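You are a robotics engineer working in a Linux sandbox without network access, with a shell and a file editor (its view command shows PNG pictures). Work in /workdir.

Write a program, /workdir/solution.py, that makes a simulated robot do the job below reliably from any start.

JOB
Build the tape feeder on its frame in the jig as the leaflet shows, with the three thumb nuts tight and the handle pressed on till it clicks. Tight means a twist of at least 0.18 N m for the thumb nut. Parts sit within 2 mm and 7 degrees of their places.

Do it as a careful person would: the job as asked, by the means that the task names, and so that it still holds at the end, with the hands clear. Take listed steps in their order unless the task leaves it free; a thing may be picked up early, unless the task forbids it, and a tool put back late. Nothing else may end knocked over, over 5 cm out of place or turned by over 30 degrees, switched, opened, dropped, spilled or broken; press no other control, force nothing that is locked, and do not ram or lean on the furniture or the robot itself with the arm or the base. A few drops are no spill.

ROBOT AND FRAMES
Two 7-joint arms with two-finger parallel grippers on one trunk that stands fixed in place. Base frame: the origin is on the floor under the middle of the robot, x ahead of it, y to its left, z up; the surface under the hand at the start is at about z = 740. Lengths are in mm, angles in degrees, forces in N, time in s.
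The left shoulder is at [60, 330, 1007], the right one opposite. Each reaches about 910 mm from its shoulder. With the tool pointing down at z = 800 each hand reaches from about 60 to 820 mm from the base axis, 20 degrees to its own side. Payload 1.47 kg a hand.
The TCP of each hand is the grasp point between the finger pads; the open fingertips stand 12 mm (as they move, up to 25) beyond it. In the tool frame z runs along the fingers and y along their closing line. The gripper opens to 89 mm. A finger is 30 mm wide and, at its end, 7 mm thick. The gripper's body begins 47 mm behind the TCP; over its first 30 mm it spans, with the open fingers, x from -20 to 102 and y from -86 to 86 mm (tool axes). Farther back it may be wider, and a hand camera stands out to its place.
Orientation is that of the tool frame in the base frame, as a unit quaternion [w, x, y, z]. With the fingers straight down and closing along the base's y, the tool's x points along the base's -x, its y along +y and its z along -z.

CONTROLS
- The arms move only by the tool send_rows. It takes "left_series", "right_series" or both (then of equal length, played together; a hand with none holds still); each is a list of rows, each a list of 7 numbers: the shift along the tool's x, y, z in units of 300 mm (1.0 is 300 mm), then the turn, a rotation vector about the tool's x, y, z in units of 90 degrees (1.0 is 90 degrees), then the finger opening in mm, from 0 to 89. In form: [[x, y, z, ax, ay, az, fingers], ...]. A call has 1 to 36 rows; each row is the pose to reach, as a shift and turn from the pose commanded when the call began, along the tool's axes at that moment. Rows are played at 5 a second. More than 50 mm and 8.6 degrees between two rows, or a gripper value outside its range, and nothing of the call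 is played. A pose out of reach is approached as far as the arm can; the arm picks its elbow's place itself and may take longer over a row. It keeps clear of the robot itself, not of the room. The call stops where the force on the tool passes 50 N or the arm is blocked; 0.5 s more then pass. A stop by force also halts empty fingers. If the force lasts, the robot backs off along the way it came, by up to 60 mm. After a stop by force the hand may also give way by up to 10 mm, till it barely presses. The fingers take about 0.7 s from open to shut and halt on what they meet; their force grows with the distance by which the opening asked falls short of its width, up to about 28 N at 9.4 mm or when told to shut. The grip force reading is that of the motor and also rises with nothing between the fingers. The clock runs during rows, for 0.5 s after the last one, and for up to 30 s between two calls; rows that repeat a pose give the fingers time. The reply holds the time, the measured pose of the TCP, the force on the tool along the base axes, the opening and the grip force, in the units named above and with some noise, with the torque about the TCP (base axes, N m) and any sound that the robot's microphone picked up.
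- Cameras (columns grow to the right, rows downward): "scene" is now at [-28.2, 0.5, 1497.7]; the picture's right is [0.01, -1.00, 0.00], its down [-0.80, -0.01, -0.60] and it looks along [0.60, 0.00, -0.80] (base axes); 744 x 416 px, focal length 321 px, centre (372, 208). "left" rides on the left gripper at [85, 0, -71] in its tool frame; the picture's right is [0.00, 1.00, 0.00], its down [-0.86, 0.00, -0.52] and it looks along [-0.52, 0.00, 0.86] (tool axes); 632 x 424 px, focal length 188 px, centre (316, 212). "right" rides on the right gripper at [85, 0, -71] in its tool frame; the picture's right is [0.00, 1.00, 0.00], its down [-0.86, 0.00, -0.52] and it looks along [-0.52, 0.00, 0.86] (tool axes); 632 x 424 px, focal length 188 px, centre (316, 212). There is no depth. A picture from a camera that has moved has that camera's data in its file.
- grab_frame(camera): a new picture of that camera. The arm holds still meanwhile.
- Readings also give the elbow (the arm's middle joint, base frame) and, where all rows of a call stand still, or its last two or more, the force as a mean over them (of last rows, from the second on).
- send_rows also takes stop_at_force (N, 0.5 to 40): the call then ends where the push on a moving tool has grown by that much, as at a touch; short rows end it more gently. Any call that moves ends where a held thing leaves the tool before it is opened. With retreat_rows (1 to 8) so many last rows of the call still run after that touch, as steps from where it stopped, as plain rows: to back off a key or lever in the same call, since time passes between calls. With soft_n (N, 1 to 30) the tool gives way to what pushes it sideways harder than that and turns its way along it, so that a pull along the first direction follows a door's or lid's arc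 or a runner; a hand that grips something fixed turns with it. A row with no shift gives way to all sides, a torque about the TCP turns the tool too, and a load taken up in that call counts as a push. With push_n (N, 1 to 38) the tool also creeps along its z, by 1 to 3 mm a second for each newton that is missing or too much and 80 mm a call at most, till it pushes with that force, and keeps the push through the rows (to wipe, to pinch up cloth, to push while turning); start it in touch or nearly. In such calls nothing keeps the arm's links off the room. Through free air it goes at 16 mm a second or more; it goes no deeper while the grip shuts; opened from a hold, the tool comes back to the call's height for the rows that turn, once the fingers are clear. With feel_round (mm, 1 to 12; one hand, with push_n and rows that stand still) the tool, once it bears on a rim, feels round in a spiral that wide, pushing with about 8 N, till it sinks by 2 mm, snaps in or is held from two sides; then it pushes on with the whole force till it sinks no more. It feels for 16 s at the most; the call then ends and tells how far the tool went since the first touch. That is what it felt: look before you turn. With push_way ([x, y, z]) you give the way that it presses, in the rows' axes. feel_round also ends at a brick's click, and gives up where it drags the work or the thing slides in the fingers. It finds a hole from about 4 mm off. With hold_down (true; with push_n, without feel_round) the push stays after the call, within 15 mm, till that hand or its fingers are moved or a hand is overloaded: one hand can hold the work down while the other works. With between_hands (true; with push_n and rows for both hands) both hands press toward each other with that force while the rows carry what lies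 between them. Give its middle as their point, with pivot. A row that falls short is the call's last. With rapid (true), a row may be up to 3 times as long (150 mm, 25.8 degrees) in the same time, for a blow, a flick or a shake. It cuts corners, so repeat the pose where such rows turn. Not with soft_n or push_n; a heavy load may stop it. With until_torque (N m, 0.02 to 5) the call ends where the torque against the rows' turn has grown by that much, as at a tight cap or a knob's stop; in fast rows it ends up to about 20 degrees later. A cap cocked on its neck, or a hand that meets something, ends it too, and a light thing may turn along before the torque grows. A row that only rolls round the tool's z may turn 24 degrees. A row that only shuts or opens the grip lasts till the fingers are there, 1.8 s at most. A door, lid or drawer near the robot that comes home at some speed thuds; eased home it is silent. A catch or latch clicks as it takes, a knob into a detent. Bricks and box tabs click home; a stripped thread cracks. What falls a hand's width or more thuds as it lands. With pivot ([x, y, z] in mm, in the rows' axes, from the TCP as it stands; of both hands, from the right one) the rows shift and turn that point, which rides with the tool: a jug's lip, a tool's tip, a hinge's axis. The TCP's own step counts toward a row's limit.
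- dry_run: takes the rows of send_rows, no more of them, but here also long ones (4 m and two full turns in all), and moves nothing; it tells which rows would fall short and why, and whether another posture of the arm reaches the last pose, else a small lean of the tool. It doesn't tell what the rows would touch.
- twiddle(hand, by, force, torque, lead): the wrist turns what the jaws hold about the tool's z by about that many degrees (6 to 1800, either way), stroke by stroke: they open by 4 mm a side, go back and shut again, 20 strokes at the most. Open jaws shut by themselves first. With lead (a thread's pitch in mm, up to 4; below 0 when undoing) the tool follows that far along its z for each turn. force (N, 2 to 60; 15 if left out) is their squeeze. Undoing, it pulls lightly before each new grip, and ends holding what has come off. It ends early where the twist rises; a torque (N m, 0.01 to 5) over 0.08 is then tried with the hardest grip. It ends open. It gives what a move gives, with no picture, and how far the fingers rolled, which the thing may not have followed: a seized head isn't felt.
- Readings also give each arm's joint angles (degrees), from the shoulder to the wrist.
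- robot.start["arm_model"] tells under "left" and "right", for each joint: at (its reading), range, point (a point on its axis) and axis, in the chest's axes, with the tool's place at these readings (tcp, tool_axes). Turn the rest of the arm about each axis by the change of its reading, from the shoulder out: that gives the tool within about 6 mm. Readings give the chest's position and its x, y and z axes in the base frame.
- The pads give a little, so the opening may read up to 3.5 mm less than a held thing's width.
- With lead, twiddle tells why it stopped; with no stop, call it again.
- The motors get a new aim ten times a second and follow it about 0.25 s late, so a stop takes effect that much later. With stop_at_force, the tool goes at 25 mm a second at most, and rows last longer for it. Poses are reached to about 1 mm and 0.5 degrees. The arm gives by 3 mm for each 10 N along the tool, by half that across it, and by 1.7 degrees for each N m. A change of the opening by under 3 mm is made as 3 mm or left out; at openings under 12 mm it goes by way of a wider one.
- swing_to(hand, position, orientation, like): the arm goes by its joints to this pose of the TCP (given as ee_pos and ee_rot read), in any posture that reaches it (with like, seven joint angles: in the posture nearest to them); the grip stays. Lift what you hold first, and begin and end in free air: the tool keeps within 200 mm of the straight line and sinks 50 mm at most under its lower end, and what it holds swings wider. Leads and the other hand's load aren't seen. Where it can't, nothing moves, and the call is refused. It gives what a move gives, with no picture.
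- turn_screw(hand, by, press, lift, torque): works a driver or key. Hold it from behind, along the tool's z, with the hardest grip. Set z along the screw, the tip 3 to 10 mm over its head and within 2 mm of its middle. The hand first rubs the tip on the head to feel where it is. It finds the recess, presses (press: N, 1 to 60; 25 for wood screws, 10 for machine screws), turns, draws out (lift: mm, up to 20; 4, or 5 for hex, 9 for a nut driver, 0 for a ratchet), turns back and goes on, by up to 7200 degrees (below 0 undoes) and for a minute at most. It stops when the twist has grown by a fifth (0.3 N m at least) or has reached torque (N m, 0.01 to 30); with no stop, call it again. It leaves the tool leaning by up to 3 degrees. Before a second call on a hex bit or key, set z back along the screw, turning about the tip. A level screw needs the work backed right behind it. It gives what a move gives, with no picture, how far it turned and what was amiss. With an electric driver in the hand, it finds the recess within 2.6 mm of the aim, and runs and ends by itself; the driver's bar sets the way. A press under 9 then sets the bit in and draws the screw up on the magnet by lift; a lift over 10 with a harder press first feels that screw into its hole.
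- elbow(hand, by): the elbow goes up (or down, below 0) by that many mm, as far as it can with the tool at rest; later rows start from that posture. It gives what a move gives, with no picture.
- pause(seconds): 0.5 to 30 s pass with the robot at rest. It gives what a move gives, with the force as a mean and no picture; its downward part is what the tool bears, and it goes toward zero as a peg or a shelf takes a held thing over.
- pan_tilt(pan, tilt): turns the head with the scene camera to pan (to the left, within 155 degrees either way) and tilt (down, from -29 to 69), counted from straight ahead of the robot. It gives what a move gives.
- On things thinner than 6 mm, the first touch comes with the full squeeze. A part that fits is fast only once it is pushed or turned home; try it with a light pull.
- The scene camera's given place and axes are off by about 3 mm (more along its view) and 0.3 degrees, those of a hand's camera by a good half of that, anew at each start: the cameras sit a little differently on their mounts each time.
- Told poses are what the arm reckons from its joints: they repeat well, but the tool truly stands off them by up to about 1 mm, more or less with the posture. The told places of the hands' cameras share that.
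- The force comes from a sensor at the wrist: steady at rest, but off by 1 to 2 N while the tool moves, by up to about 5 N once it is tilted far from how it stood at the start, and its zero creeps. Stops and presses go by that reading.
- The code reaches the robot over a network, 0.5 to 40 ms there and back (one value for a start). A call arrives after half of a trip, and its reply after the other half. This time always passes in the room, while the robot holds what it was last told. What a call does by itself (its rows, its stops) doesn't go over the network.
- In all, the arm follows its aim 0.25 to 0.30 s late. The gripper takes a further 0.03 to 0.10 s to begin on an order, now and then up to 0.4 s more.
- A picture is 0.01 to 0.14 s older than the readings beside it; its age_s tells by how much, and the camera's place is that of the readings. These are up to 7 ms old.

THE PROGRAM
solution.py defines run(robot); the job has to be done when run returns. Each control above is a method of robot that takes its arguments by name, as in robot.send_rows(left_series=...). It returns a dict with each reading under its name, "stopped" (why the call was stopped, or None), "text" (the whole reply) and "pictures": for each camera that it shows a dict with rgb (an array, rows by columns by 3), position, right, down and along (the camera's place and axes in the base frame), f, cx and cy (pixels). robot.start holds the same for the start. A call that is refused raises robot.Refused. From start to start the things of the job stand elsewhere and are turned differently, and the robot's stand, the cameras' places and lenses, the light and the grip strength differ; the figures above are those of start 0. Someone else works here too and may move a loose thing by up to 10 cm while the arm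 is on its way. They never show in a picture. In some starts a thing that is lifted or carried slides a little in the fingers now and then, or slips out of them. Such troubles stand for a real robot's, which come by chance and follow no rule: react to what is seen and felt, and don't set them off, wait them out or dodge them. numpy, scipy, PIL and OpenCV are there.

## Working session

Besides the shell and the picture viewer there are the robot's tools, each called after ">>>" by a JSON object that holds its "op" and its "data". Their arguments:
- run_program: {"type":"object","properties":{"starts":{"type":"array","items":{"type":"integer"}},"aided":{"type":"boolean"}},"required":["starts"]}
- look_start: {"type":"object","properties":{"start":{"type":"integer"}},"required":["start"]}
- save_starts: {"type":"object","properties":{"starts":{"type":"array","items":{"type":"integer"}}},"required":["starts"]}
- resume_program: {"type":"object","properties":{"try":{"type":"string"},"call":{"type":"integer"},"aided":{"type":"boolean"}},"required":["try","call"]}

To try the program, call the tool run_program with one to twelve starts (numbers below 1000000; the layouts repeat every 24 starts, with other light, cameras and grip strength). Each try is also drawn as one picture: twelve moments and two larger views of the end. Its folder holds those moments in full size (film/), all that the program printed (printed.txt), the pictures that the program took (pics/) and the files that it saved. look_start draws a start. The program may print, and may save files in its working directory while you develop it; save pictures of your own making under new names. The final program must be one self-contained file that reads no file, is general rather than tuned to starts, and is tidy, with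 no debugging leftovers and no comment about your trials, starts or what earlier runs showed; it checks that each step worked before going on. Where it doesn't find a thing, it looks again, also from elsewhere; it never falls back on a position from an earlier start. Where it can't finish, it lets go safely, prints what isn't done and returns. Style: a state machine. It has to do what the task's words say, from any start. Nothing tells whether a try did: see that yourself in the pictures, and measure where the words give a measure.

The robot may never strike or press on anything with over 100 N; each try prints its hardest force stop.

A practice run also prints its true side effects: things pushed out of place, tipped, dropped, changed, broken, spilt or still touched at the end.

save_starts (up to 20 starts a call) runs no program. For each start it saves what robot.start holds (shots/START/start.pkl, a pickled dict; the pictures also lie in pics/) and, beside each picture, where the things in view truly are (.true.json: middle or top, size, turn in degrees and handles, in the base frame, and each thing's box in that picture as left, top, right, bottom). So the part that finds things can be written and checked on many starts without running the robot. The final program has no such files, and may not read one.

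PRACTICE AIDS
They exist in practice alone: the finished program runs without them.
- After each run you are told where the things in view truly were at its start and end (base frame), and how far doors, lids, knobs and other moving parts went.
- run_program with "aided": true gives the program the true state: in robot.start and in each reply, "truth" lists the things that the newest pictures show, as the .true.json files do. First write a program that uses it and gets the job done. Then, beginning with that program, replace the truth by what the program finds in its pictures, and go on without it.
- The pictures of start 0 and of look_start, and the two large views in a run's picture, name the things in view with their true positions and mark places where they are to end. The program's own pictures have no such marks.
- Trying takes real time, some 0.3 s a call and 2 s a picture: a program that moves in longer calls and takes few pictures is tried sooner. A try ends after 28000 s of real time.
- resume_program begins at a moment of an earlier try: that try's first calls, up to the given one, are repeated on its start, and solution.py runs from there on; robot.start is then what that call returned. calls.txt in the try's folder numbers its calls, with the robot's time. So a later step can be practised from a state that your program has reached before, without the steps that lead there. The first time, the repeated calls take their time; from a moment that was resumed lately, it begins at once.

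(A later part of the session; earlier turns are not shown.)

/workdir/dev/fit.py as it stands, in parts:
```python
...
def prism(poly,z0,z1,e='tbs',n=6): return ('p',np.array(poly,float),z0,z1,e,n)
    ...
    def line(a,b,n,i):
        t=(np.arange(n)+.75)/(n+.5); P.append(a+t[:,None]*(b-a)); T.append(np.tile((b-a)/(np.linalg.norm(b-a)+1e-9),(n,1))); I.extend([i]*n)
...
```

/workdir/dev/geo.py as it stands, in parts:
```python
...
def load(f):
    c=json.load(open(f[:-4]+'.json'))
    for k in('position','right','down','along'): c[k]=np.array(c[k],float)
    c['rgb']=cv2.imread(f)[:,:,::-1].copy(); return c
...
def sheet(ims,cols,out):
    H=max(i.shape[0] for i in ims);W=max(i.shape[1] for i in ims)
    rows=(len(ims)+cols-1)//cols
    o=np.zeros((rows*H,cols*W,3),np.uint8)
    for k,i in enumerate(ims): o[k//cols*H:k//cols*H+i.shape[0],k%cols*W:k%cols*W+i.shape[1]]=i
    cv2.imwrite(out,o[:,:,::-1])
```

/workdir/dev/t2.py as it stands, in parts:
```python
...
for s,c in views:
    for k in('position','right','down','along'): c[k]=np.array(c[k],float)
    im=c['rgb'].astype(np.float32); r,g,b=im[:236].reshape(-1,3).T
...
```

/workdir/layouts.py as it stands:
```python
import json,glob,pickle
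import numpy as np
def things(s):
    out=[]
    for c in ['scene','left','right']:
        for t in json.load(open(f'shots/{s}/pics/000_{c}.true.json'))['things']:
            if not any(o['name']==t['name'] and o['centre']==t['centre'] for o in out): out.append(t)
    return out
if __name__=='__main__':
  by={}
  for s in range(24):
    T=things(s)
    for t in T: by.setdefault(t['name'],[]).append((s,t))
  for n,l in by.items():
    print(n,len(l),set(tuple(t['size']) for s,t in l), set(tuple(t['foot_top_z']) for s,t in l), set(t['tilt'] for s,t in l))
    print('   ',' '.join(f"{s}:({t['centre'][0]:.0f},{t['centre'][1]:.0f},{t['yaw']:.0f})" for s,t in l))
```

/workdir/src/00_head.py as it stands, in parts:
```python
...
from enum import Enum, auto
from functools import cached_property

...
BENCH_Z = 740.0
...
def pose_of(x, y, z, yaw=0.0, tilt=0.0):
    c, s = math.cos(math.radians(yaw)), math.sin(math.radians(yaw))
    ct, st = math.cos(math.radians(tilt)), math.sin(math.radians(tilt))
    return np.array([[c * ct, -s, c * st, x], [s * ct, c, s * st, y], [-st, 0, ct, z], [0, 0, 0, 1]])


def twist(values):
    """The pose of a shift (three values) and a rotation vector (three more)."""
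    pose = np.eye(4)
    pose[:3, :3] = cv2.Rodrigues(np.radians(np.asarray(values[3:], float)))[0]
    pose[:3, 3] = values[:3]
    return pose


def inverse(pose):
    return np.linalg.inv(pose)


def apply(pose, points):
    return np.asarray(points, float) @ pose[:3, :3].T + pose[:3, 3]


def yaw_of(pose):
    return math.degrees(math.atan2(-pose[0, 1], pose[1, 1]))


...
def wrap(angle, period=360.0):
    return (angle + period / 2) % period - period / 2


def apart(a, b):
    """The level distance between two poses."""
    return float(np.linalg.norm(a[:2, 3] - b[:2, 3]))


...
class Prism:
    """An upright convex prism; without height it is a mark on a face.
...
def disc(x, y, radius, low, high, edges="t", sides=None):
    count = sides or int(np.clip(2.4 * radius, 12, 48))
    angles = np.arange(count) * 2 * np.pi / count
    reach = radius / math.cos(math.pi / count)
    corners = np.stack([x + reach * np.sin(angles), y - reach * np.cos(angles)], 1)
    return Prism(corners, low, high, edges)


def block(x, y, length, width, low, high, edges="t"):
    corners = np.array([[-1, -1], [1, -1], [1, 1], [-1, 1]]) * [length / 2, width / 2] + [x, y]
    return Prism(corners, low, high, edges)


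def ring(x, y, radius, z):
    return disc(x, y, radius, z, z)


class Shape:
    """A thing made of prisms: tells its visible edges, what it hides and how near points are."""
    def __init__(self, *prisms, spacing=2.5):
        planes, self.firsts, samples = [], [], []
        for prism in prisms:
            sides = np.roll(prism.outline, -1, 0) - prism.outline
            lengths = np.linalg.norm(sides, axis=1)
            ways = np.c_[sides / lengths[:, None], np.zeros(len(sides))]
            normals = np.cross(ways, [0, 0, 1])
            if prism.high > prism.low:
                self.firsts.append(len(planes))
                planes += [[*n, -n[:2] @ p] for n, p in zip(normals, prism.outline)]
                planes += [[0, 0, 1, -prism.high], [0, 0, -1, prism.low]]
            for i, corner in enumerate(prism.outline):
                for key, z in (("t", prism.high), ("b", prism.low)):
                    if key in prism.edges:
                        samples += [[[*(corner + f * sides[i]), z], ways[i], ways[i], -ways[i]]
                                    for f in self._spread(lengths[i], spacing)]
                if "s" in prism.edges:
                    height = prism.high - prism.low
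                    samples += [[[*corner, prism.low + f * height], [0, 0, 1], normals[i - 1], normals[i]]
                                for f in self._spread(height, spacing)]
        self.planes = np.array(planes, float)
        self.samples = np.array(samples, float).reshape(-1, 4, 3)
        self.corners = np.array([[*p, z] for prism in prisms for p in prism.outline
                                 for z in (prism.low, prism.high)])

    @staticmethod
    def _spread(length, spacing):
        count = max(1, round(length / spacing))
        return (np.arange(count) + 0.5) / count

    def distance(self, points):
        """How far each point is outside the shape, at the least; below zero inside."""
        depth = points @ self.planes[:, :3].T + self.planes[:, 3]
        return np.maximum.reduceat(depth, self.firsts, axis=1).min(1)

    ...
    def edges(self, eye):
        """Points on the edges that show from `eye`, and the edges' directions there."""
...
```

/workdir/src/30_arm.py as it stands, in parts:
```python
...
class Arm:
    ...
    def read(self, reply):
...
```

```bash
cd /workdir; python - <<'E'
import re
s=open('src/00_head.py').read()
s=s.replace('''        self.corners = np.array([[*p, z] for prism in prisms for p in prism.outline
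                                 for z in (prism.low, prism.high)])
''','''        self.wire = np.array(wire)
        self.radius = float(np.linalg.norm(self.wire[:, :2], axis=1).max())
''')
s=s.replace("planes, self.firsts, samples = [], [], []","planes, self.firsts, samples, wire = [], [], [], []")
s=s.replace('''            for i, corner in enumerate(prism.outline):
                for key''','''            for i, corner in enumerate(prism.outline):
                wire += [[*(corner + f * sides[i]), z] for z in {prism.low, prism.high}
                         for f in (0, *self._spread(lengths[i], 4.0))]
                for key''')
s+='''

@dataclass(eq=False)
class Body:
    shape: Shape
    pose: np.ndarray

    def hides(self, points, eye):
        back = inverse(self.pose)
        return self.shape.hides(apply(back, points), apply(back, eye))

    def gap(self, other, within=25.0):
        """The room between two bodies, as far as it is under `within`."""
        gap = within
        for one, two in ((self, other), (other, self)):
            points = apply(inverse(one.pose) @ two.pose, two.shape.wire)
            near = ((points > one.shape.box[0] - within) & (points < one.shape.box[1] + within)).all(1)
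            if near.any():
                gap = min(gap, float(one.shape.distance(points[near]).min()))
        return gap
'''
s=s.replace("        self.radius =","        self.box = self.wire.min(0), self.wire.max(0)\n        self.radius =")
open('src/00_head.py','w').write(s)
E
cat > src/10_models.py <<'E'


# ---------------------------------------------------------------- the feeder

@dataclass(frozen=True)
class Grip:
    """Where the fingers take a part, in the part's axes."""
    width: float
    depth: float                # the height of the fingertips over the part's base
    yaw: float = 0.0            # 0: closing along the part's y
    x: float = 0.0


@dataclass(eq=False)
class Kind:
    name: str
    shape: Shape
    paint: str                  # the colour by which it is found ...
    patch: tuple                # ... and the x, y, z and breadth of that colour
    period: float = 0.0         # the turn after which it looks the same; 0 if it is round
    grips: tuple = ()
    clear: bool = False


def wheel(radius, height, *more):
    return Shape(disc(0, 0, radius, 0, height, "tbs"), *more, spacing=2.0)


def gear(radius, height):
    return Shape(disc(0, 0, radius, 0, 5), disc(0, 0, 7.0, 5, height, "ts"), ring(0, 0, 2.5, height))


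def pin(x, y, top, shoulder=0.0, radius=2.2):
    foot = [disc(x, y, 4.5, 0, shoulder, "tbs")] if shoulder else []
    return [*foot, disc(x, y, radius, shoulder, top - 1.5, "s"), disc(x, y, radius, shoulder, top, "")]


def standoff(x, y):
    post = disc(x, y, 4.76, 0, STANDOFF_TOP, "tbs", sides=6)
    return [post, disc(x, y, 2.5, STANDOFF_TOP, STUD_TOP - 1.5, "s"), disc(x, y, 2.5, 0, STUD_TOP, "")]


PLATE_Z = BENCH_Z + 11.7        # the frame's axes: x along it, z up from the top of its plate
STANDOFF_TOP, STUD_TOP = 21.7, 33.3
STUDS = ((-141, -32), (39, 32), (143, 1))

FRAME = Kind("frame", Shape(
    block(0, 0, 310, 102, -3.7, 0), block(176, 25, 42, 32, -3.7, 0), block(176, 24.4, 21, 4.8, 0, 14, "tbs"),
    block(3, -47.6, 296, 5, 0, 21.3, "tbs"), block(-16, 48.4, 154, 5, 0, 21.3, "tbs"),
    *pin(-72.8, -14.7, 21), *pin(-102.4, -9.5, 21, 5), *pin(-123, 15, 21, 10.5),
    *pin(-38.6, 5.3, 15), *pin(-38.6, -34.7, 15), *pin(-2, -3, 12, 4.7), *pin(56, -31, 12, 4.7),
    *pin(-61, 27, 21), *pin(-9, 29, 21), *pin(97, -25, 21), *pin(87, 25, 21), *pin(116.5, 25, 21),
    *pin(137, -17, 8, radius=1.3), *pin(137, -33, 8, radius=1.3),
    *(prism for stud in STUDS for prism in standoff(*stud)), spacing=4.0), "grey", (0, 0, 0, 90), 360)
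JIG = Shape(block(20.5, 0, 371, 125, -11.7, 1))

WHITE_GEAR = Kind("white gear", gear(20.0, 20.5), "white", (0, 0, 5, 30), grips=(Grip(14.7, 7.5),))
YELLOW_GEAR = Kind("yellow gear", gear(21.0, 14), "yellow", (0, 0, 5, 30), grips=(Grip(14.7, 6.3),))
SPROCKET = Kind("sprocket wheel", Shape(disc(0, 0, 22.6, 0, 10), ring(0, 0, 8.85, 10), ring(0, 0, 5, 10)),
                "grey", (0, 0, 10, 33), grips=(Grip(46.7, 2.0),))
STEPPER = Kind("stepper drive", Shape(
    block(0, 0, 27.5, 27.5, 5, 21, "tbs"), block(0, 0, 14.2, 12, 21, 21),
    disc(6, 20, 5.2, 0, 8, "ts"), disc(6, -20, 5.2, 0, 8, "ts"), spacing=2.0),
    "grey", (0, 0, 21, 22), 360, (Grip(27.5, 10.0, x=-13.5),))
CARD = Kind("control card", Shape(
    block(0, 0, 70, 40, 0, 1.8), block(-2, 0, 26, 14, 1.8, 12.5, "tbs"), block(-2, 0, 20.6, 7.7, 12.5, 12.5),
    block(21.9, 6.9, 11, 11, 1.8, 2.8), block(-24.6, -9, 7.9, 5.9, 1.8, 2.8), spacing=2.0),
    "white", (-2, 0, 11, 15), 360, (Grip(14.0, 3.8, x=-2),))
ROLLER = Kind("guide roller", wheel(7, 20.5, ring(0, 0, 2.5, 20.5)), "orange", (0, 0, 14, 12),
              grips=(Grip(14.1, 4.0),))
LEVER = Kind("latch lever", Shape(
    disc(-37, 0, 8, 0, 14, "tbs"), ring(-37, 0, 2.5, 14), block(-1, 0, 60, 12, 0, 14, "tb"),
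    block(36.7, 0, 16, 20, 0, 18.3, "tbs"), spacing=2.0), "red", (0, 0, 12, 24), 360, (Grip(12.0, 3.0, x=-14),))
PEEL_WHEEL = Kind("peel wheel", wheel(18, 17, ring(0, 0, 2.5, 17)), "blue", (0, 0, 14, 27),
                  grips=(Grip(36.0, 3.5),))
PINCH_WHEEL = Kind("pinch wheel", wheel(11, 17, ring(0, 0, 2.5, 17)), "purple", (0, 0, 14, 18),
                   grips=(Grip(22.1, 3.5),))
COVER = Kind("side cover", Shape(
    block(0, 0, 306, 100, 0, 3), block(0, 0, 60, 14, 3, 17, "tbs"), block(0, -39, 90, 12.2, 3, 3),
    Prism(np.array([[-145, 39], [-128.7, 32], [-128.7, 46]]), 3, 3), *(ring(*stud, 6.4, 3) for stud in STUDS)),
    "yellow", (0, -39, 3, 27), 360, (Grip(14.1, 5.0), Grip(60.0, 5.0, yaw=90)), clear=True)
NUT = Kind("thumb nut", Shape(disc(0, 0, 12.6, 3.5, 14, "tbs"), disc(0, 0, 7, 0, 3.5, ""), ring(0, 0, 5, 14),
                              spacing=2.0), "dark", (0, 0, 12, 21), grips=(Grip(25.6, 4.0),))
HANDLE = Kind("handle", Shape(block(0, 0, 38, 22, 0, 25.7, "tbs"), spacing=2.0), "blue", (0, 0, 20, 24), 180,
              (Grip(22.1, 7.0),))


@dataclass(eq=False)
class Step:
    """A part and its seat in the frame's axes; `entry` is how far over the seat it meets its pins."""
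    kind: Kind
    seat: np.ndarray
    entry: float


LEAFLET = (
    Step(WHITE_GEAR, pose_of(-72.8, -14.7, 0), 21),
    Step(YELLOW_GEAR, pose_of(-102.4, -9.5, 5), 16),
    Step(SPROCKET, pose_of(-123, 15, 10.5), 10.5),
    Step(STEPPER, pose_of(-44.6, -14.7, 0), 15),
    Step(CARD, pose_of(27, -17, 4.7), 7.3),
    Step(ROLLER, pose_of(-61, 27, 0), 21),
    Step(ROLLER, pose_of(-9, 29, 0), 21),
    Step(LEVER, pose_of(134, -25, 0), 21),
    Step(PINCH_WHEEL, pose_of(116.5, 25, 0), 21),
    Step(PEEL_WHEEL, pose_of(87, 25, 0), 21),
    Step(COVER, pose_of(0, 0, STANDOFF_TOP), STUD_TOP - STANDOFF_TOP),
    *(Step(NUT, pose_of(*stud, STANDOFF_TOP + 3), STUD_TOP - STANDOFF_TOP - 3) for stud in STUDS),
    Step(HANDLE, pose_of(176, 24.4, 0), 14),
)


class Thing(Body):
    def __init__(self, kind, pose, score=0.0):
        super().__init__(kind.shape, pose)
        self.kind, self.score = kind, score


# ---------------------------------------------------------------- the hand

def finger_reach(opening):
    """How far the fingertips stand beyond the TCP."""
    return float(np.interp(opening, (0, 15, 25, 35, 45, 55, 70, 89),
                           (24.5, 25.2, 25.1, 24.5, 23.4, 21.8, 18.5, 12.2)))


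@cache
def hand_shape(opening, whole=True):
    """The fingers and the gripper's body; if whole, with the camera and the wrist."""
    tip, inner = -finger_reach(opening), opening / 2
    prisms = [block(-6, 0, 60, 116, 47, 140, "")]
    for side in (-1, 1):
        prisms += [block(0, side * (inner + 3.25), 30, 6.5, tip, tip + 42, ""),
                   block(0, side * (inner + 6), 19, 12, tip + 10, tip + 42, ""),
                   block(0, side * (inner + 20), 34, 40, tip + 38, 47, "")]
    if whole:
        prisms += [block(-72, 0, 76, 56, 47, 110, ""), disc(0, 0, 55, 120, 300, "", sides=8)]
    return Shape(*prisms)
E
sed -i 's/from functools import cached_property/from functools import cache, cached_property/' src/00_head.py
cat > src/20_vision.py <<'E'


# ---------------------------------------------------------------- pictures

ON_BENCH = (15, 15, 0.01, 0.01, 0.01, 15)       # how far a fit may stray: three shifts, three turns
HUES = {"red": (0, 14), "orange": (24, 13), "yellow": (49, 13), "blue": (214, 20), "purple": (268, 25)}


def ramp(values, none, full):
    return np.clip((values - none) / (full - none), 0, 1)


def sample(image, pixels, blend=cv2.INTER_LINEAR):
    """The image's values at an array of rows of pixel places."""
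    return cv2.remap(image, pixels.astype(np.float32), None, blend)


class View:
    """A picture with its camera's pose, and the hand that is in the way."""

    def __init__(self, picture, mount=np.eye(4), hand=None):
        self.told = np.eye(4)
        self.told[:3] = np.array([picture[key] for key in ("right", "down", "along", "position")]).T
        self.told[:3, :3] = Rotation.from_matrix(self.told[:3, :3]).as_matrix()
        self.pose, self.hand = self.told @ mount, hand
        self.focal, self.centre = picture["f"], np.array([picture["cx"], picture["cy"]]) - 0.5
        self.rgb = picture["rgb"].astype(np.float32)
        self.paints = {}

    @property
    def eye(self):
        return self.pose[:3, 3]

    def project(self, points):
        local = (points - self.eye) @ self.pose[:3, :3]
        return self.centre + self.focal * local[..., :2] / np.maximum(local[..., 2:], 1.0)

    def shows(self, points, screens=()):
        pixels = self.project(points)
        shown = ((pixels > 4) & (pixels < np.array(self.rgb.shape[1::-1]) - 5)).all(1)
        for screen in (self.hand, *screens):
            if screen and shown.any():
                shown[shown] = ~screen.hides(points[shown], self.eye)
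        return shown

    def outline(self, body, screens=()):
        """The visible points on a body's edges, their pixels, and the edges' normals in the picture."""
        points, ways = body.shape.edges(apply(inverse(body.pose), self.eye))
        points, ways = apply(body.pose, points), ways @ body.pose[:3, :3].T
        pixels = self.project(points)
        along = self.project(points + 0.1 * ways) - pixels
        length = np.linalg.norm(along, axis=1)
        keep = self.shows(points, screens) & (length > 0.02)
        return points[keep], pixels[keep], along[keep, ::-1] * [-1, 1] / length[keep, None]

    def edge_offsets(self, pixels, normals, reach):
        """Looks for an edge along each normal; tells how far off and how strong it is."""
        steps = np.arange(-reach - 1, reach + 1.01, 0.25)
        lines = pixels[:, None] + steps[:, None] * normals[:, None]
        aside = 0.8 * normals[:, None, ::-1] * [-1, 1]
        profile = sum(sample(self.rgb, lines + k * aside, cv2.INTER_CUBIC) for k in (-1, 0, 1)) / 3
        slope = np.linalg.norm(profile[:, 4:] - profile[:, :-4], axis=2)
        before, here, after, steps = slope[:, :-2], slope[:, 1:-1], slope[:, 2:], steps[3:-3]
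        merit = ((here >= before) & (here >= after)) * np.sqrt(here) * np.exp(-0.5 * (steps / (0.8 * reach)) ** 2)
        best = np.arange(len(pixels)), merit.argmax(1)
        bend = np.minimum(before[best] - 2 * here[best] + after[best], -1e-6)
        offsets = steps[best[1]] + 0.25 * np.clip(0.5 * (before[best] - after[best]) / bend, -1, 1)
        return offsets, here[best] * (merit[best] > 0)

    @cached_property
    def grain(self):
        """For each pixel, how clear an edge it lies on, by twice the angle of the edge's normal."""
        soft = cv2.GaussianBlur(self.rgb, (0, 0), 0.7)
        across, down = (cv2.Sobel(soft, -1, *order) / 8 for order in ((1, 0), (0, 1)))
        tensor = np.stack([(across ** 2 - down ** 2).sum(2), 2 * (across * down).sum(2)], 2)
        return cv2.GaussianBlur(tensor / (np.linalg.norm(tensor, axis=2, keepdims=True) + 40), (0, 0), 0.7)

    @cached_property
    def unhidden(self):
        mask = np.ones(self.rgb.shape[:2], np.float32)
        if self.hand:
            for pixel in self.project(apply(self.hand.pose, self.hand.shape.wire)).clip(-999, 1999):
                cv2.line(mask, pixel.astype(int), (int(pixel[0]), 1999), 0, 13)
        return mask

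    def paint(self, name):
        """For each pixel, how well it has that colour."""
        if name not in self.paints:
            hue, saturation, value = cv2.split(cv2.cvtColor(self.rgb, cv2.COLOR_RGB2HSV))
            green = ramp((self.rgb[..., 1] - self.rgb[..., 0]) / (value + 20), 0.06, 0.14)
            green *= ramp(abs(hue - 150), 50, 40)
            level = value / np.median(value[green > 0.5]) if (green > 0.5).any() else value / 120
            grey = (1 - green) * ramp(saturation * value / (value + 30), 0.3, 0.2)
            self.paints.update(green=green, grey=grey, white=grey * ramp(level, 1.0, 1.3),
                               dark=grey * ramp(level, 1.0, 0.7))
            for colour, (middle, breadth) in HUES.items():
                self.paints[colour] = ramp(abs(wrap(hue - middle)), breadth + 3, breadth - 3) \
                    * ramp(saturation, 0.2, 0.35) * ramp(level, 0.35, 0.6)
        return self.paints[name]


def refine(body, views, spread=ON_BENCH, axes=None, screens=(), reaches=(3, 2, 1.5, 1.5)):
    """Moves a body till its edges lie on those in the pictures; tells the share of them that do.

    `spread` is how far it is likely to be off, along and about `axes` (its own, if none are given).
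    """
    start, axes = body.pose, body.pose if axes is None else axes
    back, firmness = inverse(axes), 1 / np.square(spread)
    shift, found = np.zeros(6), []
    for reach in reaches:
        matrix, pull, found = np.diag(firmness), -firmness * shift, []
        for view in views:
            points, pixels, normals = view.outline(body, screens)
            if len(points) < 8:
                continue
            offsets, strength = view.edge_offsets(pixels, normals, reach)
            slopes = np.stack([((view.project(points + 0.1 * axis) - pixels) * normals).sum(1) * 10
                               for axis in axes[:3, :3].T], 1)
            rows = np.c_[slopes, np.radians(np.cross(apply(back, points), slopes))]
            weights = 3 * ramp(strength, 6, 30) / (1 + (offsets / (0.3 * reach)) ** 2)
            matrix, pull = matrix + rows.T @ (rows * weights[:, None]), pull + rows.T @ (weights * offsets)
            found += list(ramp(strength, 6, 14) * ramp(abs(offsets), 1.2, 0.6))
        shift = shift + np.linalg.solve(matrix, pull)
        body.pose = axes @ twist(shift) @ back @ start
    return sum(found) / max(len(found), 25)


def paint_share(thing, view):
    """How much of the thing's coloured patch has its colour in the picture."""
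    *middle, breadth = thing.kind.patch
    spots = np.linspace(-0.35, 0.35, 5) * breadth
    points = apply(thing.pose, np.array([[a, b, 0] for a in spots for b in spots]) + middle)
    return float(sample(view.paint(thing.kind.paint), view.project(points)[None]).mean())


def match(kind, view, spot, radius, yaws=None, z=BENCH_Z):
    """The thing of that kind which fits the picture best with its patch near `spot`."""
    if yaws is None:
        yaws = np.arange(0, kind.period or 1, min(10, 180 / kind.shape.radius))
    pitch = 1.2 * np.linalg.norm(view.eye - [*spot, z]) / view.focal
    span = np.arange(-radius, radius + pitch, pitch)
    shifts = np.array([[a, b, 0] for a in span for b in span if math.hypot(a, b) <= radius])
    trials = []
    for yaw in yaws:
        pose = pose_of(*spot, z, yaw) @ pose_of(-kind.patch[0], -kind.patch[1], 0)
        points, _, normals = view.outline(Body(kind.shape, pose))
        if len(points) >= 8:
            stride = 1 + len(points) // 160
            points, (across, down) = points[::stride], normals[::stride].T
            grain = sample(view.grain, view.project(points + shifts[:, None]))
            merit = np.maximum(grain[..., 0] * (across ** 2 - down ** 2) + grain[..., 1] * 2 * across * down, 0)
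            merit = merit.sum(1) / max(len(points), 25)
            trials.append((merit.max(), yaw, pose_of(*shifts[merit.argmax()]) @ pose))
    things, tried = [], []
    for _, yaw, pose in sorted(trials, key=lambda trial: -trial[0]):
        if len(tried) < 3 and all(abs(wrap(yaw - other, kind.period)) > 25 for other in tried):
            tried.append(yaw)
            things.append(Thing(kind, pose))
            things[-1].score = refine(things[-1], [view])
    return max(things, key=lambda thing: thing.score, default=None)


class Grid:
    """The bench top as an array of cells, with x along its first index."""
    PITCH = 3.0
    points = np.stack(np.meshgrid(np.arange(200, 1050, PITCH), np.arange(-690, 690, PITCH), indexing="ij"), 2)

    @classmethod
    def picture(cls, view, image, z):
        return sample(image, view.project(np.dstack([cls.points, np.full(cls.points.shape[:2], z)])))

    @classmethod
    def trust(cls, view, z):
        """How well the view shows each cell: best from close by and straight above."""
        height = view.eye[2] - z
        slant = np.linalg.norm(cls.points - view.eye[:2], axis=2) / height
        seen = cls.picture(view, view.unhidden, z)
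        return seen * ramp(slant, 1.5, 1.2) / (height * (1 + slant ** 2)) ** 2


def detect(kind, views, area, tries):
    """Things on the bench that look like that kind, with their patch within `area`."""
    z, breadth = BENCH_Z + kind.patch[2], round(kind.patch[3] / Grid.PITCH) | 1
    trust = np.array([cv2.erode(Grid.trust(view, z), np.ones((breadth + 4,) * 2)) for view in views])
    paint = np.array([Grid.picture(view, view.paint(kind.paint), z) for view in views])
    paint = (paint * trust).sum(0) / (trust.sum(0) + 1e-12)
    inner = cv2.GaussianBlur(paint, (0, 0), breadth / 3)
    heat = (inner - 0.7 * cv2.blur(paint, (3 * breadth,) * 2)) * area
    things = []
    for _ in range(tries):
        cell = np.unravel_index(heat.argmax(), heat.shape)
        if heat[cell] < 0.12:
            break
        spot, view = Grid.points[cell], views[trust[:, cell[0], cell[1]].argmax()]
        heat[np.linalg.norm(Grid.points - spot, axis=2) < 0.7 * kind.patch[3] + 6] = 0
        thing = match(kind, view, spot, 5 + 0.1 * kind.shape.radius + 0.1 * kind.patch[3])
        if thing:
            thing.share = paint_share(thing, view)
            things.append(thing)
    return things
E
cat > dev/lib.py <<'E'
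import sys,os,glob,pickle,time
os.chdir('/workdir'); sys.path.insert(0,'/workdir'); sys.path.insert(0,'/workdir/dev')
for _f in sorted(glob.glob('/workdir/src/[0-8]*.py')): exec(compile(open(_f).read(),_f,'exec'))
import layouts, geo
np.set_printoptions(precision=2,suppress=True,linewidth=200)
KINDS={'white gear':WHITE_GEAR,'yellow gear':YELLOW_GEAR,'sprocket wheel':SPROCKET,'stepper drive':STEPPER,'guide roller':ROLLER,'peel wheel':PEEL_WHEEL,'pinch wheel':PINCH_WHEEL,'thumb nut':NUT,'feeder handle':HANDLE,'latch lever':LEVER,'feeder control card':CARD,'feeder side cover':COVER}
def true_things(s):
    T=layouts.things(s%24)
    f=[t for t in T if t['name']=='feeder frame'][0]['centre']
    return Thing(FRAME,pose_of(f[0],f[1]+21,PLATE_Z,-90)),[Thing(KINDS[t['name']],pose_of(*t['centre'][:2],740,t['yaw'])) for t in T if t['name'] in KINDS]
def views_of(run,tag=None,mount=None):
    L=pickle.load(open(f'runs/{run}/log.pkl','rb'))
    return [View(l[4],(mount or {}).get(l[1],np.eye(4)),None if l[2] is None else Body(hand_shape(round(l[3]),False),l[2])) for l in L if tag in (None,l[0])]
def overlay(view,bodies,sc=3,pad=20,box=None,screens=()):
    px=[view.outline(b,screens)[1] for b in bodies]; allp=np.concatenate(px)
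    if box is None:
        box=np.r_[np.maximum(allp.min(0)-pad,0),allp.max(0)+pad].astype(int) if len(allp) else np.array([0,0,632,340])
    box=np.array(box)
    im=cv2.resize(view.rgb[box[1]:box[3],box[0]:box[2]].astype(np.uint8),None,fx=sc,fy=sc,interpolation=cv2.INTER_CUBIC)
    for p,c in zip(px,[(255,0,255),(0,255,255),(255,255,0)]*9):
        for u,v in (p-box[:2]+.5)*sc-.5: cv2.circle(im,(int(u*16),int(v*16)),14,c,-1,cv2.LINE_AA,4)
    return im
E
cat > dev/t3.py <<'E'
from lib import *
for s in map(int,sys.argv[1:]):
    V=views_of(f'010_start{s}','survey'); F,T=true_things(s)
    P=np.dstack([Grid.points,np.full(Grid.points.shape[:2],745)]).reshape(-1,3)
    area=(JIG.distance(apply(inverse(F.pose),P))>5).reshape(Grid.points.shape[:2])&(Grid.points[...,0]>250)&(Grid.points[...,0]<950)&(abs(Grid.points[...,1])<650)
    for k in KINDS.values():
        t0=time.time(); D=detect(k,V,area,8); out=[]
        for d in D:
            t=min(T,key=lambda t:apart(t.pose,d.pose)); e=apart(t.pose,d.pose)
            out.append(f"{'*' if t.kind is k and e<8 else t.kind.name[:5] if e<25 else '-'}{d.score:.2f}/{d.share:.2f}"+(f"[{e:.1f},{wrap(yaw_of(t.pose)-yaw_of(d.pose),k.period) if k.period else 0:.0f}]" if t.kind is k and e<8 else ''))
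        print(s,k.name[:9],f'{time.time()-t0:.1f}s',' '.join(out))
E
python dev/t3.py 24 32
```

```text
24 white gea 0.7s *0.55/0.79[0.8,0] -0.28/0.98 stepp0.62/0.79 -0.23/0.84 -0.36/0.97 -0.41/0.88 -0.14/0.97 -0.26/0.92
24 yellow ge 0.2s *0.74/0.90[1.8,0] -0.37/0.51 -0.35/0.60 -0.40/0.33 yello0.35/0.63 yello0.39/0.60 -0.26/0.40 -0.32/0.21
24 sprocket  0.2s *0.83/1.00[0.3,0] white0.55/0.97 stepp0.50/0.79 -0.41/1.00 -0.25/1.00 -0.45/0.85 -0.48/0.89 side 0.33/0.48
24 stepper d 0.6s *0.84/1.00[2.5,0] white0.61/0.98 sproc0.48/1.00 side 0.35/0.45 -0.52/0.95 side 0.36/0.63 -0.36/0.88 -0.41/1.00
24 guide rol 0.2s *0.99/0.79[1.8,0] *0.96/0.85[2.9,0] -0.69/0.51 -0.58/0.27 -0.55/0.59 guide0.53/0.18
24 peel whee 0.2s *0.92/0.98[2.8,0] handl0.38/1.00 handl0.17/0.75 handl0.16/0.59 -0.20/0.29 peel 0.33/0.64 -0.16/0.13
24 pinch whe 0.2s *0.93/0.97[2.0,0] pinch0.15/0.00
24 thumb nut 0.2s side 0.24/0.44 side 0.13/0.19 -0.62/0.65 *0.98/0.62[1.0,0] *0.90/0.57[2.3,0] sproc0.53/0.47 -0.57/0.60 -0.57/0.57
24 handle 0.3s *0.87/1.00[1.9,-0] peel 0.56/0.99 handl0.26/1.00 handl0.27/0.79 handl0.33/0.82 peel 0.41/0.61 peel 0.32/0.96 handl0.36/0.81
24 latch lev 0.7s latch0.38/0.66 latch0.55/0.86 *0.91/0.89[2.3,-0] -0.32/0.81 -0.48/0.01
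24 control c 0.8s -0.38/0.80 -0.35/0.54 -0.32/0.53 stepp0.44/0.85 white0.47/0.94 -0.38/0.84 white0.47/0.93 -0.33/1.00
24 side cove 9.9s -0.23/0.81 *0.47/0.60[1.6,0] *0.42/0.60[3.6,0] -0.21/0.10 *0.45/0.60[1.6,0] yello0.24/0.06 -0.09/0.01 handl0.14/0.00
32 white gea 0.5s *0.61/0.99[1.0,0] -0.45/0.80 -0.18/0.97 -0.45/0.76 -0.41/0.78 -0.18/0.94 -0.28/0.63 stepp0.64/0.92
32 yellow ge 0.2s *0.59/0.99[2.3,0] -0.38/0.57 -0.41/0.60 -0.29/0.48 -0.14/0.14 -0.22/0.23 yello0.36/0.62 yello0.24/0.65
32 sprocket  0.2s *0.73/1.00[2.5,0] white0.47/1.00 stepp0.67/0.92 -0.24/1.00 side 0.27/0.53 -0.39/1.00 -0.34/1.00 -0.25/1.00
32 stepper d 0.6s *0.89/1.00[0.5,1] sproc0.41/1.00 white0.53/1.00 side 0.28/0.39 -0.28/1.00 contr0.51/0.89 side 0.41/0.55 -0.54/1.00
32 guide rol 0.2s *0.99/0.94[1.9,0] *0.95/0.97[1.0,0] -0.56/0.06 -0.58/0.46 thumb0.53/0.29 -0.36/0.03 thumb0.43/0.16 -0.62/0.16
32 peel whee 0.2s handl0.33/1.00 *0.94/0.99[4.2,0] handl0.09/0.64 -0.08/0.00 handl0.22/0.63 -0.22/0.04
32 pinch whe 0.2s *0.90/1.00[0.1,0] pinch0.37/0.00
32 thumb nut 0.2s -0.63/0.75 -0.50/0.65 -0.14/0.45 -0.57/0.91 -0.66/0.74 -0.73/0.64 -0.58/0.61 -0.58/0.87
32 handle 0.3s *1.00/1.00[2.3,-0] peel 0.44/0.99 peel 0.28/0.49 handl0.46/0.80 handl0.34/0.47 handl0.40/0.60 peel 0.35/0.73 handl0.32/0.65
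32 latch lev 0.6s latch0.38/0.72 latch0.48/0.61 *0.81/0.61[1.4,-1] -0.43/0.73 -0.36/0.80
32 control c 0.8s -0.34/0.82 stepp0.44/1.00 -0.38/1.00 -0.38/0.99 -0.28/0.90 white0.37/0.96 white0.37/1.00 -0.37/0.99
32 side cove 9.2s -0.22/0.55 *0.50/0.60[1.8,0] *0.59/0.60[2.2,0] *0.54/0.60[1.5,0] -0.22/0.10 -0.28/0.00 sproc0.21/0.79 -0.48/0.04
```

```bash
cd /workdir; cat > dev/t4.py <<'E'
from lib import *
s=int(sys.argv[1]); V=views_of(f'010_start{s}','survey'); ims=[]
trust=np.array([cv2.erode(Grid.trust(v,750),np.ones((11,11))) for v in V])
for n in ('rgb','white','dark','grey'):
    p=np.array([Grid.picture(v,v.rgb if n=='rgb' else np.dstack([v.paint(n)*255]*3),750) for v in V])
    m=(p*trust[...,None]).sum(0)/(trust.sum(0)[...,None]+1e-12)
    ims.append(cv2.resize(m[::-1,::-1].clip(0,255).astype(np.uint8),None,fx=1.5,fy=1.5))
ims.append((V[1].rgb*(.5+.5*V[1].unhidden[...,None])).astype(np.uint8))
geo.sheet(ims,2,'/tmp/a.png')
E
python dev/t4.py 32
```

```text
(no output)
```

View /tmp/a.png

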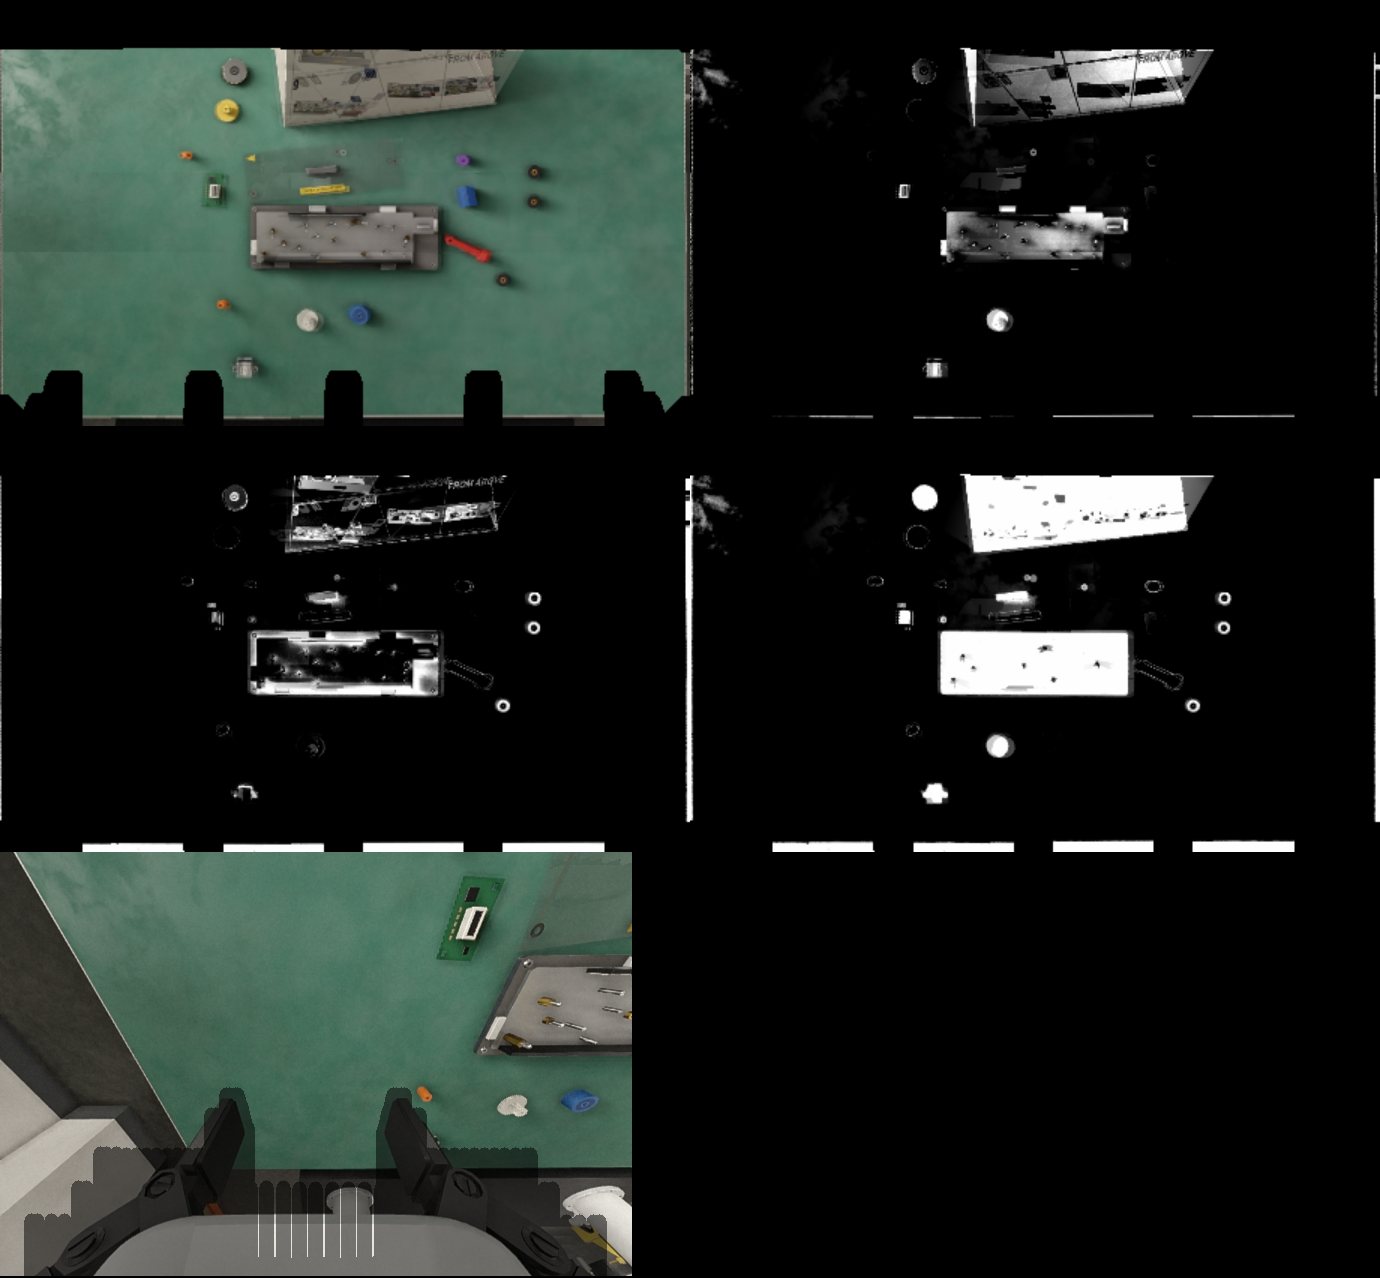

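```bash
cd /workdir; python - <<'E'
s=open('src/20_vision.py').read()
a=s.index('    @cached_property\n    def unhidden'); b=s.index('    def paint(self')
s=s[:a]+'''    @cached_property
    def trust(self):
        """How well each cell of the bench shows: best from close by and straight above."""
        points = Grid.points(BENCH_Z + 10)
        pixels, height = self.project(points), self.eye[2] - BENCH_Z
        last_row = self.project(apply(self.hand.pose, self.hand.shape.wire))[:, 1].min()
        slant = np.linalg.norm(Grid.cells - self.eye[:2], axis=2) / height
        shown = ((pixels > 3) & (pixels < [self.rgb.shape[1] - 4, last_row])).all(2) & (slant < 1.5)
        for screen in self.screens:
            shown[shown] = ~screen.hides(points[shown], self.eye)
        inside = cv2.distanceTransform(shown.astype(np.uint8), cv2.DIST_L2, 3) * Grid.PITCH
        return (ramp(inside, 0, 45) ** 3 / (height * (1 + slant ** 2)) ** 2).astype(np.float32)

    def onto_bench(self, image, z):
        return sample(image, self.project(Grid.points(z)))

'''+s[b:]
s=s.replace('def __init__(self, picture, mount=np.eye(4), hand=None):','def __init__(self, picture, mount=np.eye(4), hand=None, screens=()):')
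s=s.replace('self.pose, self.hand = self.told @ mount, hand','self.pose, self.hand, self.screens = self.told @ mount, hand, screens')
a=s.index('class Grid:'); 
s=s[:a]+'''def detect(kind, views, area, tries):
    """Things on the bench that look like that kind, with their patch within `area`."""
    z, breadth = BENCH_Z + kind.patch[2], round(kind.patch[3] / Grid.PITCH) | 1
    trust = np.array([view.trust for view in views])
    paint = sum(view.trust * view.onto_bench(view.paint(kind.paint), z) for view in views) / (trust.sum(0) + 1e-9)
    paint *= area
    heat = cv2.GaussianBlur(paint, (0, 0), breadth / 3) - 0.5 * cv2.blur(paint, (3 * breadth,) * 2)
    things = []
    for _ in range(tries):
        cell = np.unravel_index(heat.argmax(), heat.shape)
        if heat[cell] < 0.2:
            break
        spot, view = Grid.cells[cell], views[trust[:, cell[0], cell[1]].argmax()]
        heat[np.linalg.norm(Grid.cells - spot, axis=2) < 0.7 * kind.patch[3] + 6] = 0
        thing = match(kind, view, spot, 5 + 0.1 * kind.shape.radius + 0.1 * kind.patch[3])
        if thing:
            thing.share = paint_share(thing, view)
            things.append(thing)
    return things


def read_bench(view):
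    """From the scene camera: the middle and yaw of the jig, the leaflet on its stand, and the bare top."""
    covered = (view.onto_bench(view.paint("green"), BENCH_Z + 4) < 0.4).astype(np.uint8)
    count, labels = cv2.connectedComponents(cv2.morphologyEx(covered, cv2.MORPH_OPEN, np.ones((21, 21))))
    jigs, leaflet = [], None
    for label in range(1, count):
        cells = Grid.cells[labels == label]
        middle, sides, yaw = cv2.minAreaRect(cells.astype(np.float32))
        misfit = np.linalg.norm(np.sort(sides)[::-1] - (JIG.box[1] - JIG.box[0])[:2])
        if misfit < 90:
            jigs.append((misfit, pose_of(*middle, PLATE_Z, yaw + 90 * (sides[0] < sides[1]))))
        elif abs(middle[1]) < 400 and max(sides) > 250 and (labels[-1] == label).any():
            leaflet = fit_leaflet(cells)
    return min(jigs, key=lambda jig: jig[0], default=(0, None))[1], leaflet, covered == 0


def fit_leaflet(cells):
    """A wall that leans back from the near edge of the cells which the leaflet hides."""
    columns = np.unique(cells[:, 1])
    front = np.array([cells[cells[:, 1] == y, 0].min() for y in columns])
    on_edge = abs(columns - np.median(columns)) < 120
    for _ in range(3):
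        slope, offset = np.polyfit(columns[on_edge], front[on_edge], 1)
        on_edge = abs(front - slope * columns - offset) < 20
    ends = columns[on_edge][[0, -1]]
    pose = pose_of(slope * ends.mean() + offset - 4, ends.mean(), BENCH_Z, -math.degrees(math.atan(slope)), 26)
    return Body(Shape(block(150, 0, 300, np.ptp(ends) + 6, 0, 310, "")), pose)
'''
s=s.replace('class View:','''class Grid:
    """The bench top as an array of cells, with x along its first index."""
    PITCH = 3.0
    cells = np.stack(np.meshgrid(np.arange(220, 1040, PITCH), np.arange(-660, 661, PITCH), indexing="ij"), 2)

    @staticmethod
    @cache
    def points(z):
        return np.dstack([Grid.cells, np.full(Grid.cells.shape[:2], z)])

    @staticmethod
    def outside(body, margin):
        points = apply(inverse(body.pose), Grid.points(BENCH_Z + 5).reshape(-1, 3))
        return (body.shape.distance(points) > margin).reshape(Grid.cells.shape[:2])


class View:''')
open('src/20_vision.py','w').write(s)
E
cat > dev/t4.py <<'E'
from lib import *
for s in (24,25,27,32):
    v=views_of(f'010_start{s}','scene')[0]; j,l,b=read_bench(v); F,T=true_things(s)
    print(s,apply(inverse(F.pose),j[:3,3]),yaw_of(j),l.pose[:3,3],yaw_of(l.pose),l.shape.box)
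import json
print([t for t in json.load(open('shots/8/pics/000_scene.true.json'))['things'] if t['name'] not in KINDS])
L=pickle.load(open('runs/006_start0/log.pkl','rb')); F,T=true_things(0); ims=[]
for name,k in KINDS.items():
    if k is COVER: continue
    t=[t for t in T if t.kind is k]
    vs=[View(c) for n,h,c in L if n in name or name in n or n.split()[0] in name]
    best=max(((v,x) for v in vs for x in t),key=lambda p:len(p[0].outline(p[1])[0])/np.linalg.norm(p[0].eye-p[1].pose[:3,3]))
    v,x=best; m=match(k,v,apply(x.pose,k.patch[:3])[:2],6); print(name,round(m.score,2),end='; ')
    c=v.project(apply(m.pose,[0,0,8])).astype(int); ims.append(overlay(v,[m],3,box=[max(c[0]-55,0),max(c[1]-45,0),c[0]+55,c[1]+45]))
geo.sheet(ims,4,'/tmp/a.png')
E
python dev/t4.py
```

```text
24 [20.5  5.5  0. ] 90.0 [864.15 -25.5  740.  ] -0.13271319687116276 (array([   0. , -187.5,    0. ]), array([300. , 187.5, 310. ]))Traceback (most recent call last):
  File "/workdir/dev/t4.py", line 4, in <module>
    print(s,apply(inverse(F.pose),j[:3,3]),yaw_of(j),l.pose[:3,3],yaw_of(l.pose),l.shape.box)
                                                     ^^^^^^
AttributeError: 'NoneType' object has no attribute 'pose'
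```

View /tmp/a.png

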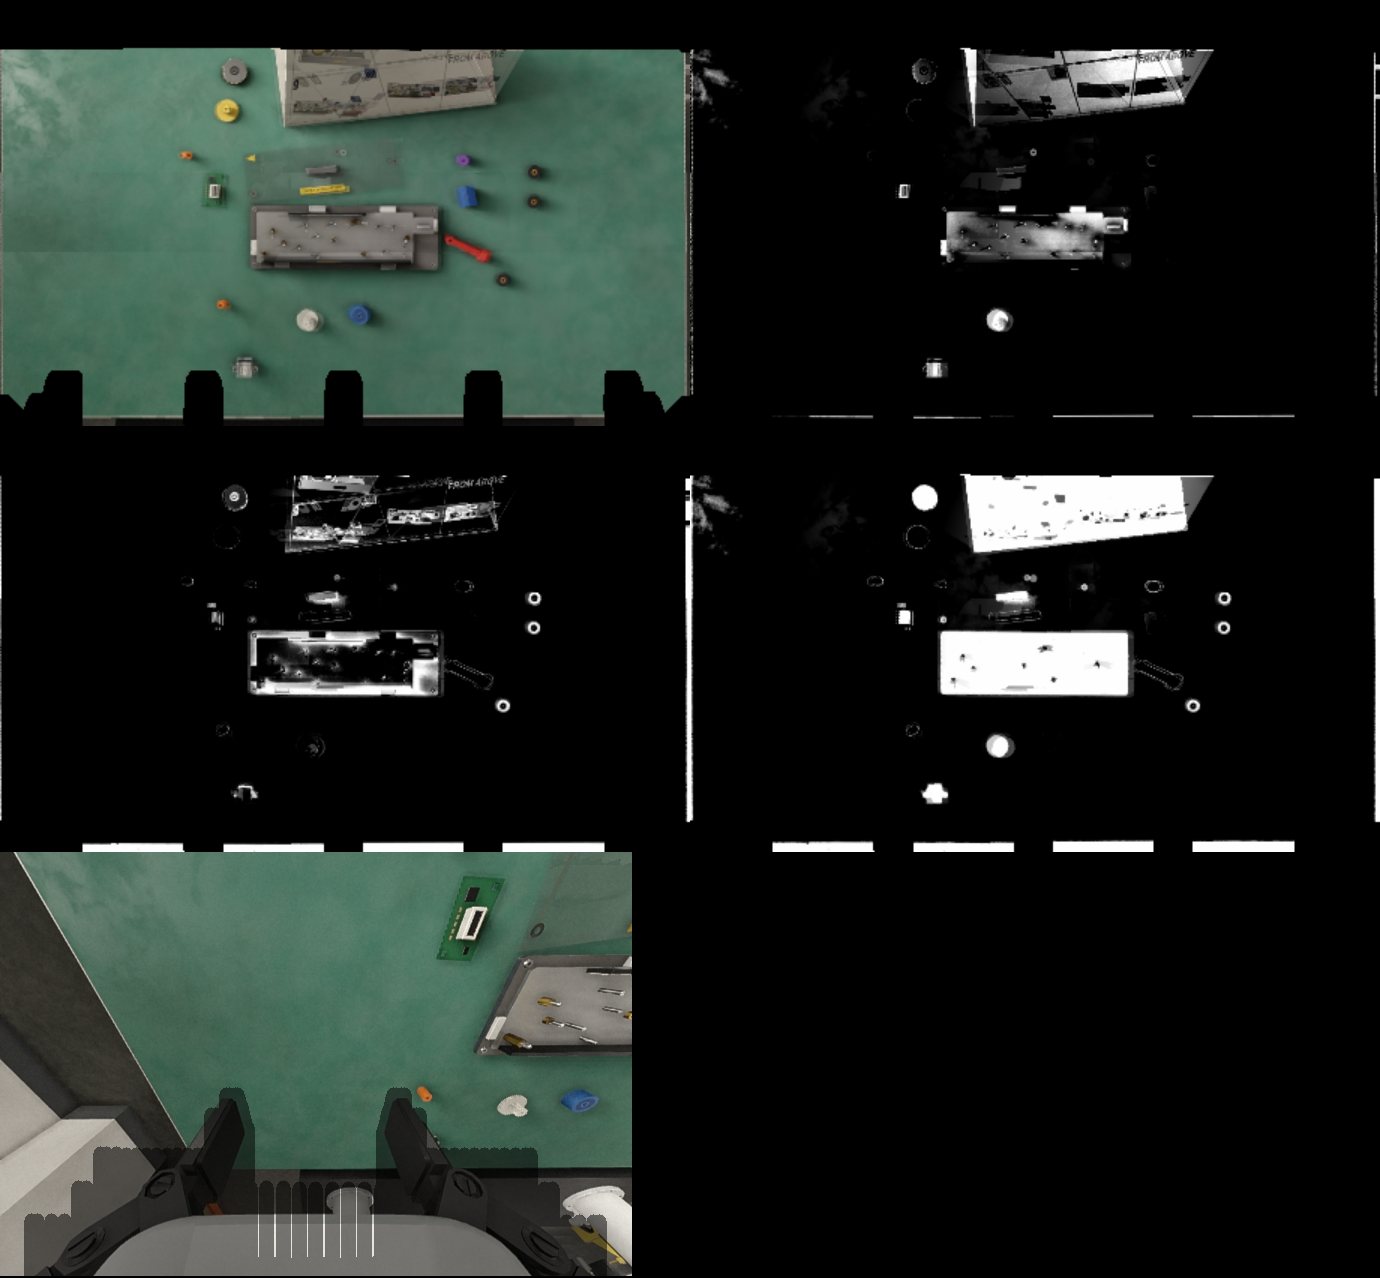

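```bash
cd /workdir; cat > dev/t5.py <<'E'
from lib import *
ims=[]
for s in (24,25,27,32):
    v=views_of(f'010_start{s}','scene')[0]
    g=v.onto_bench(v.paint('green'),744); im=v.onto_bench(v.rgb,744)
    ims+=[im[::-1,::-1].astype(np.uint8),np.dstack([g*255]*3)[::-1,::-1].astype(np.uint8)]
geo.sheet(ims,4,'/tmp/a.png')
E
python dev/t5.py && echo ok
```

```text
ok
```

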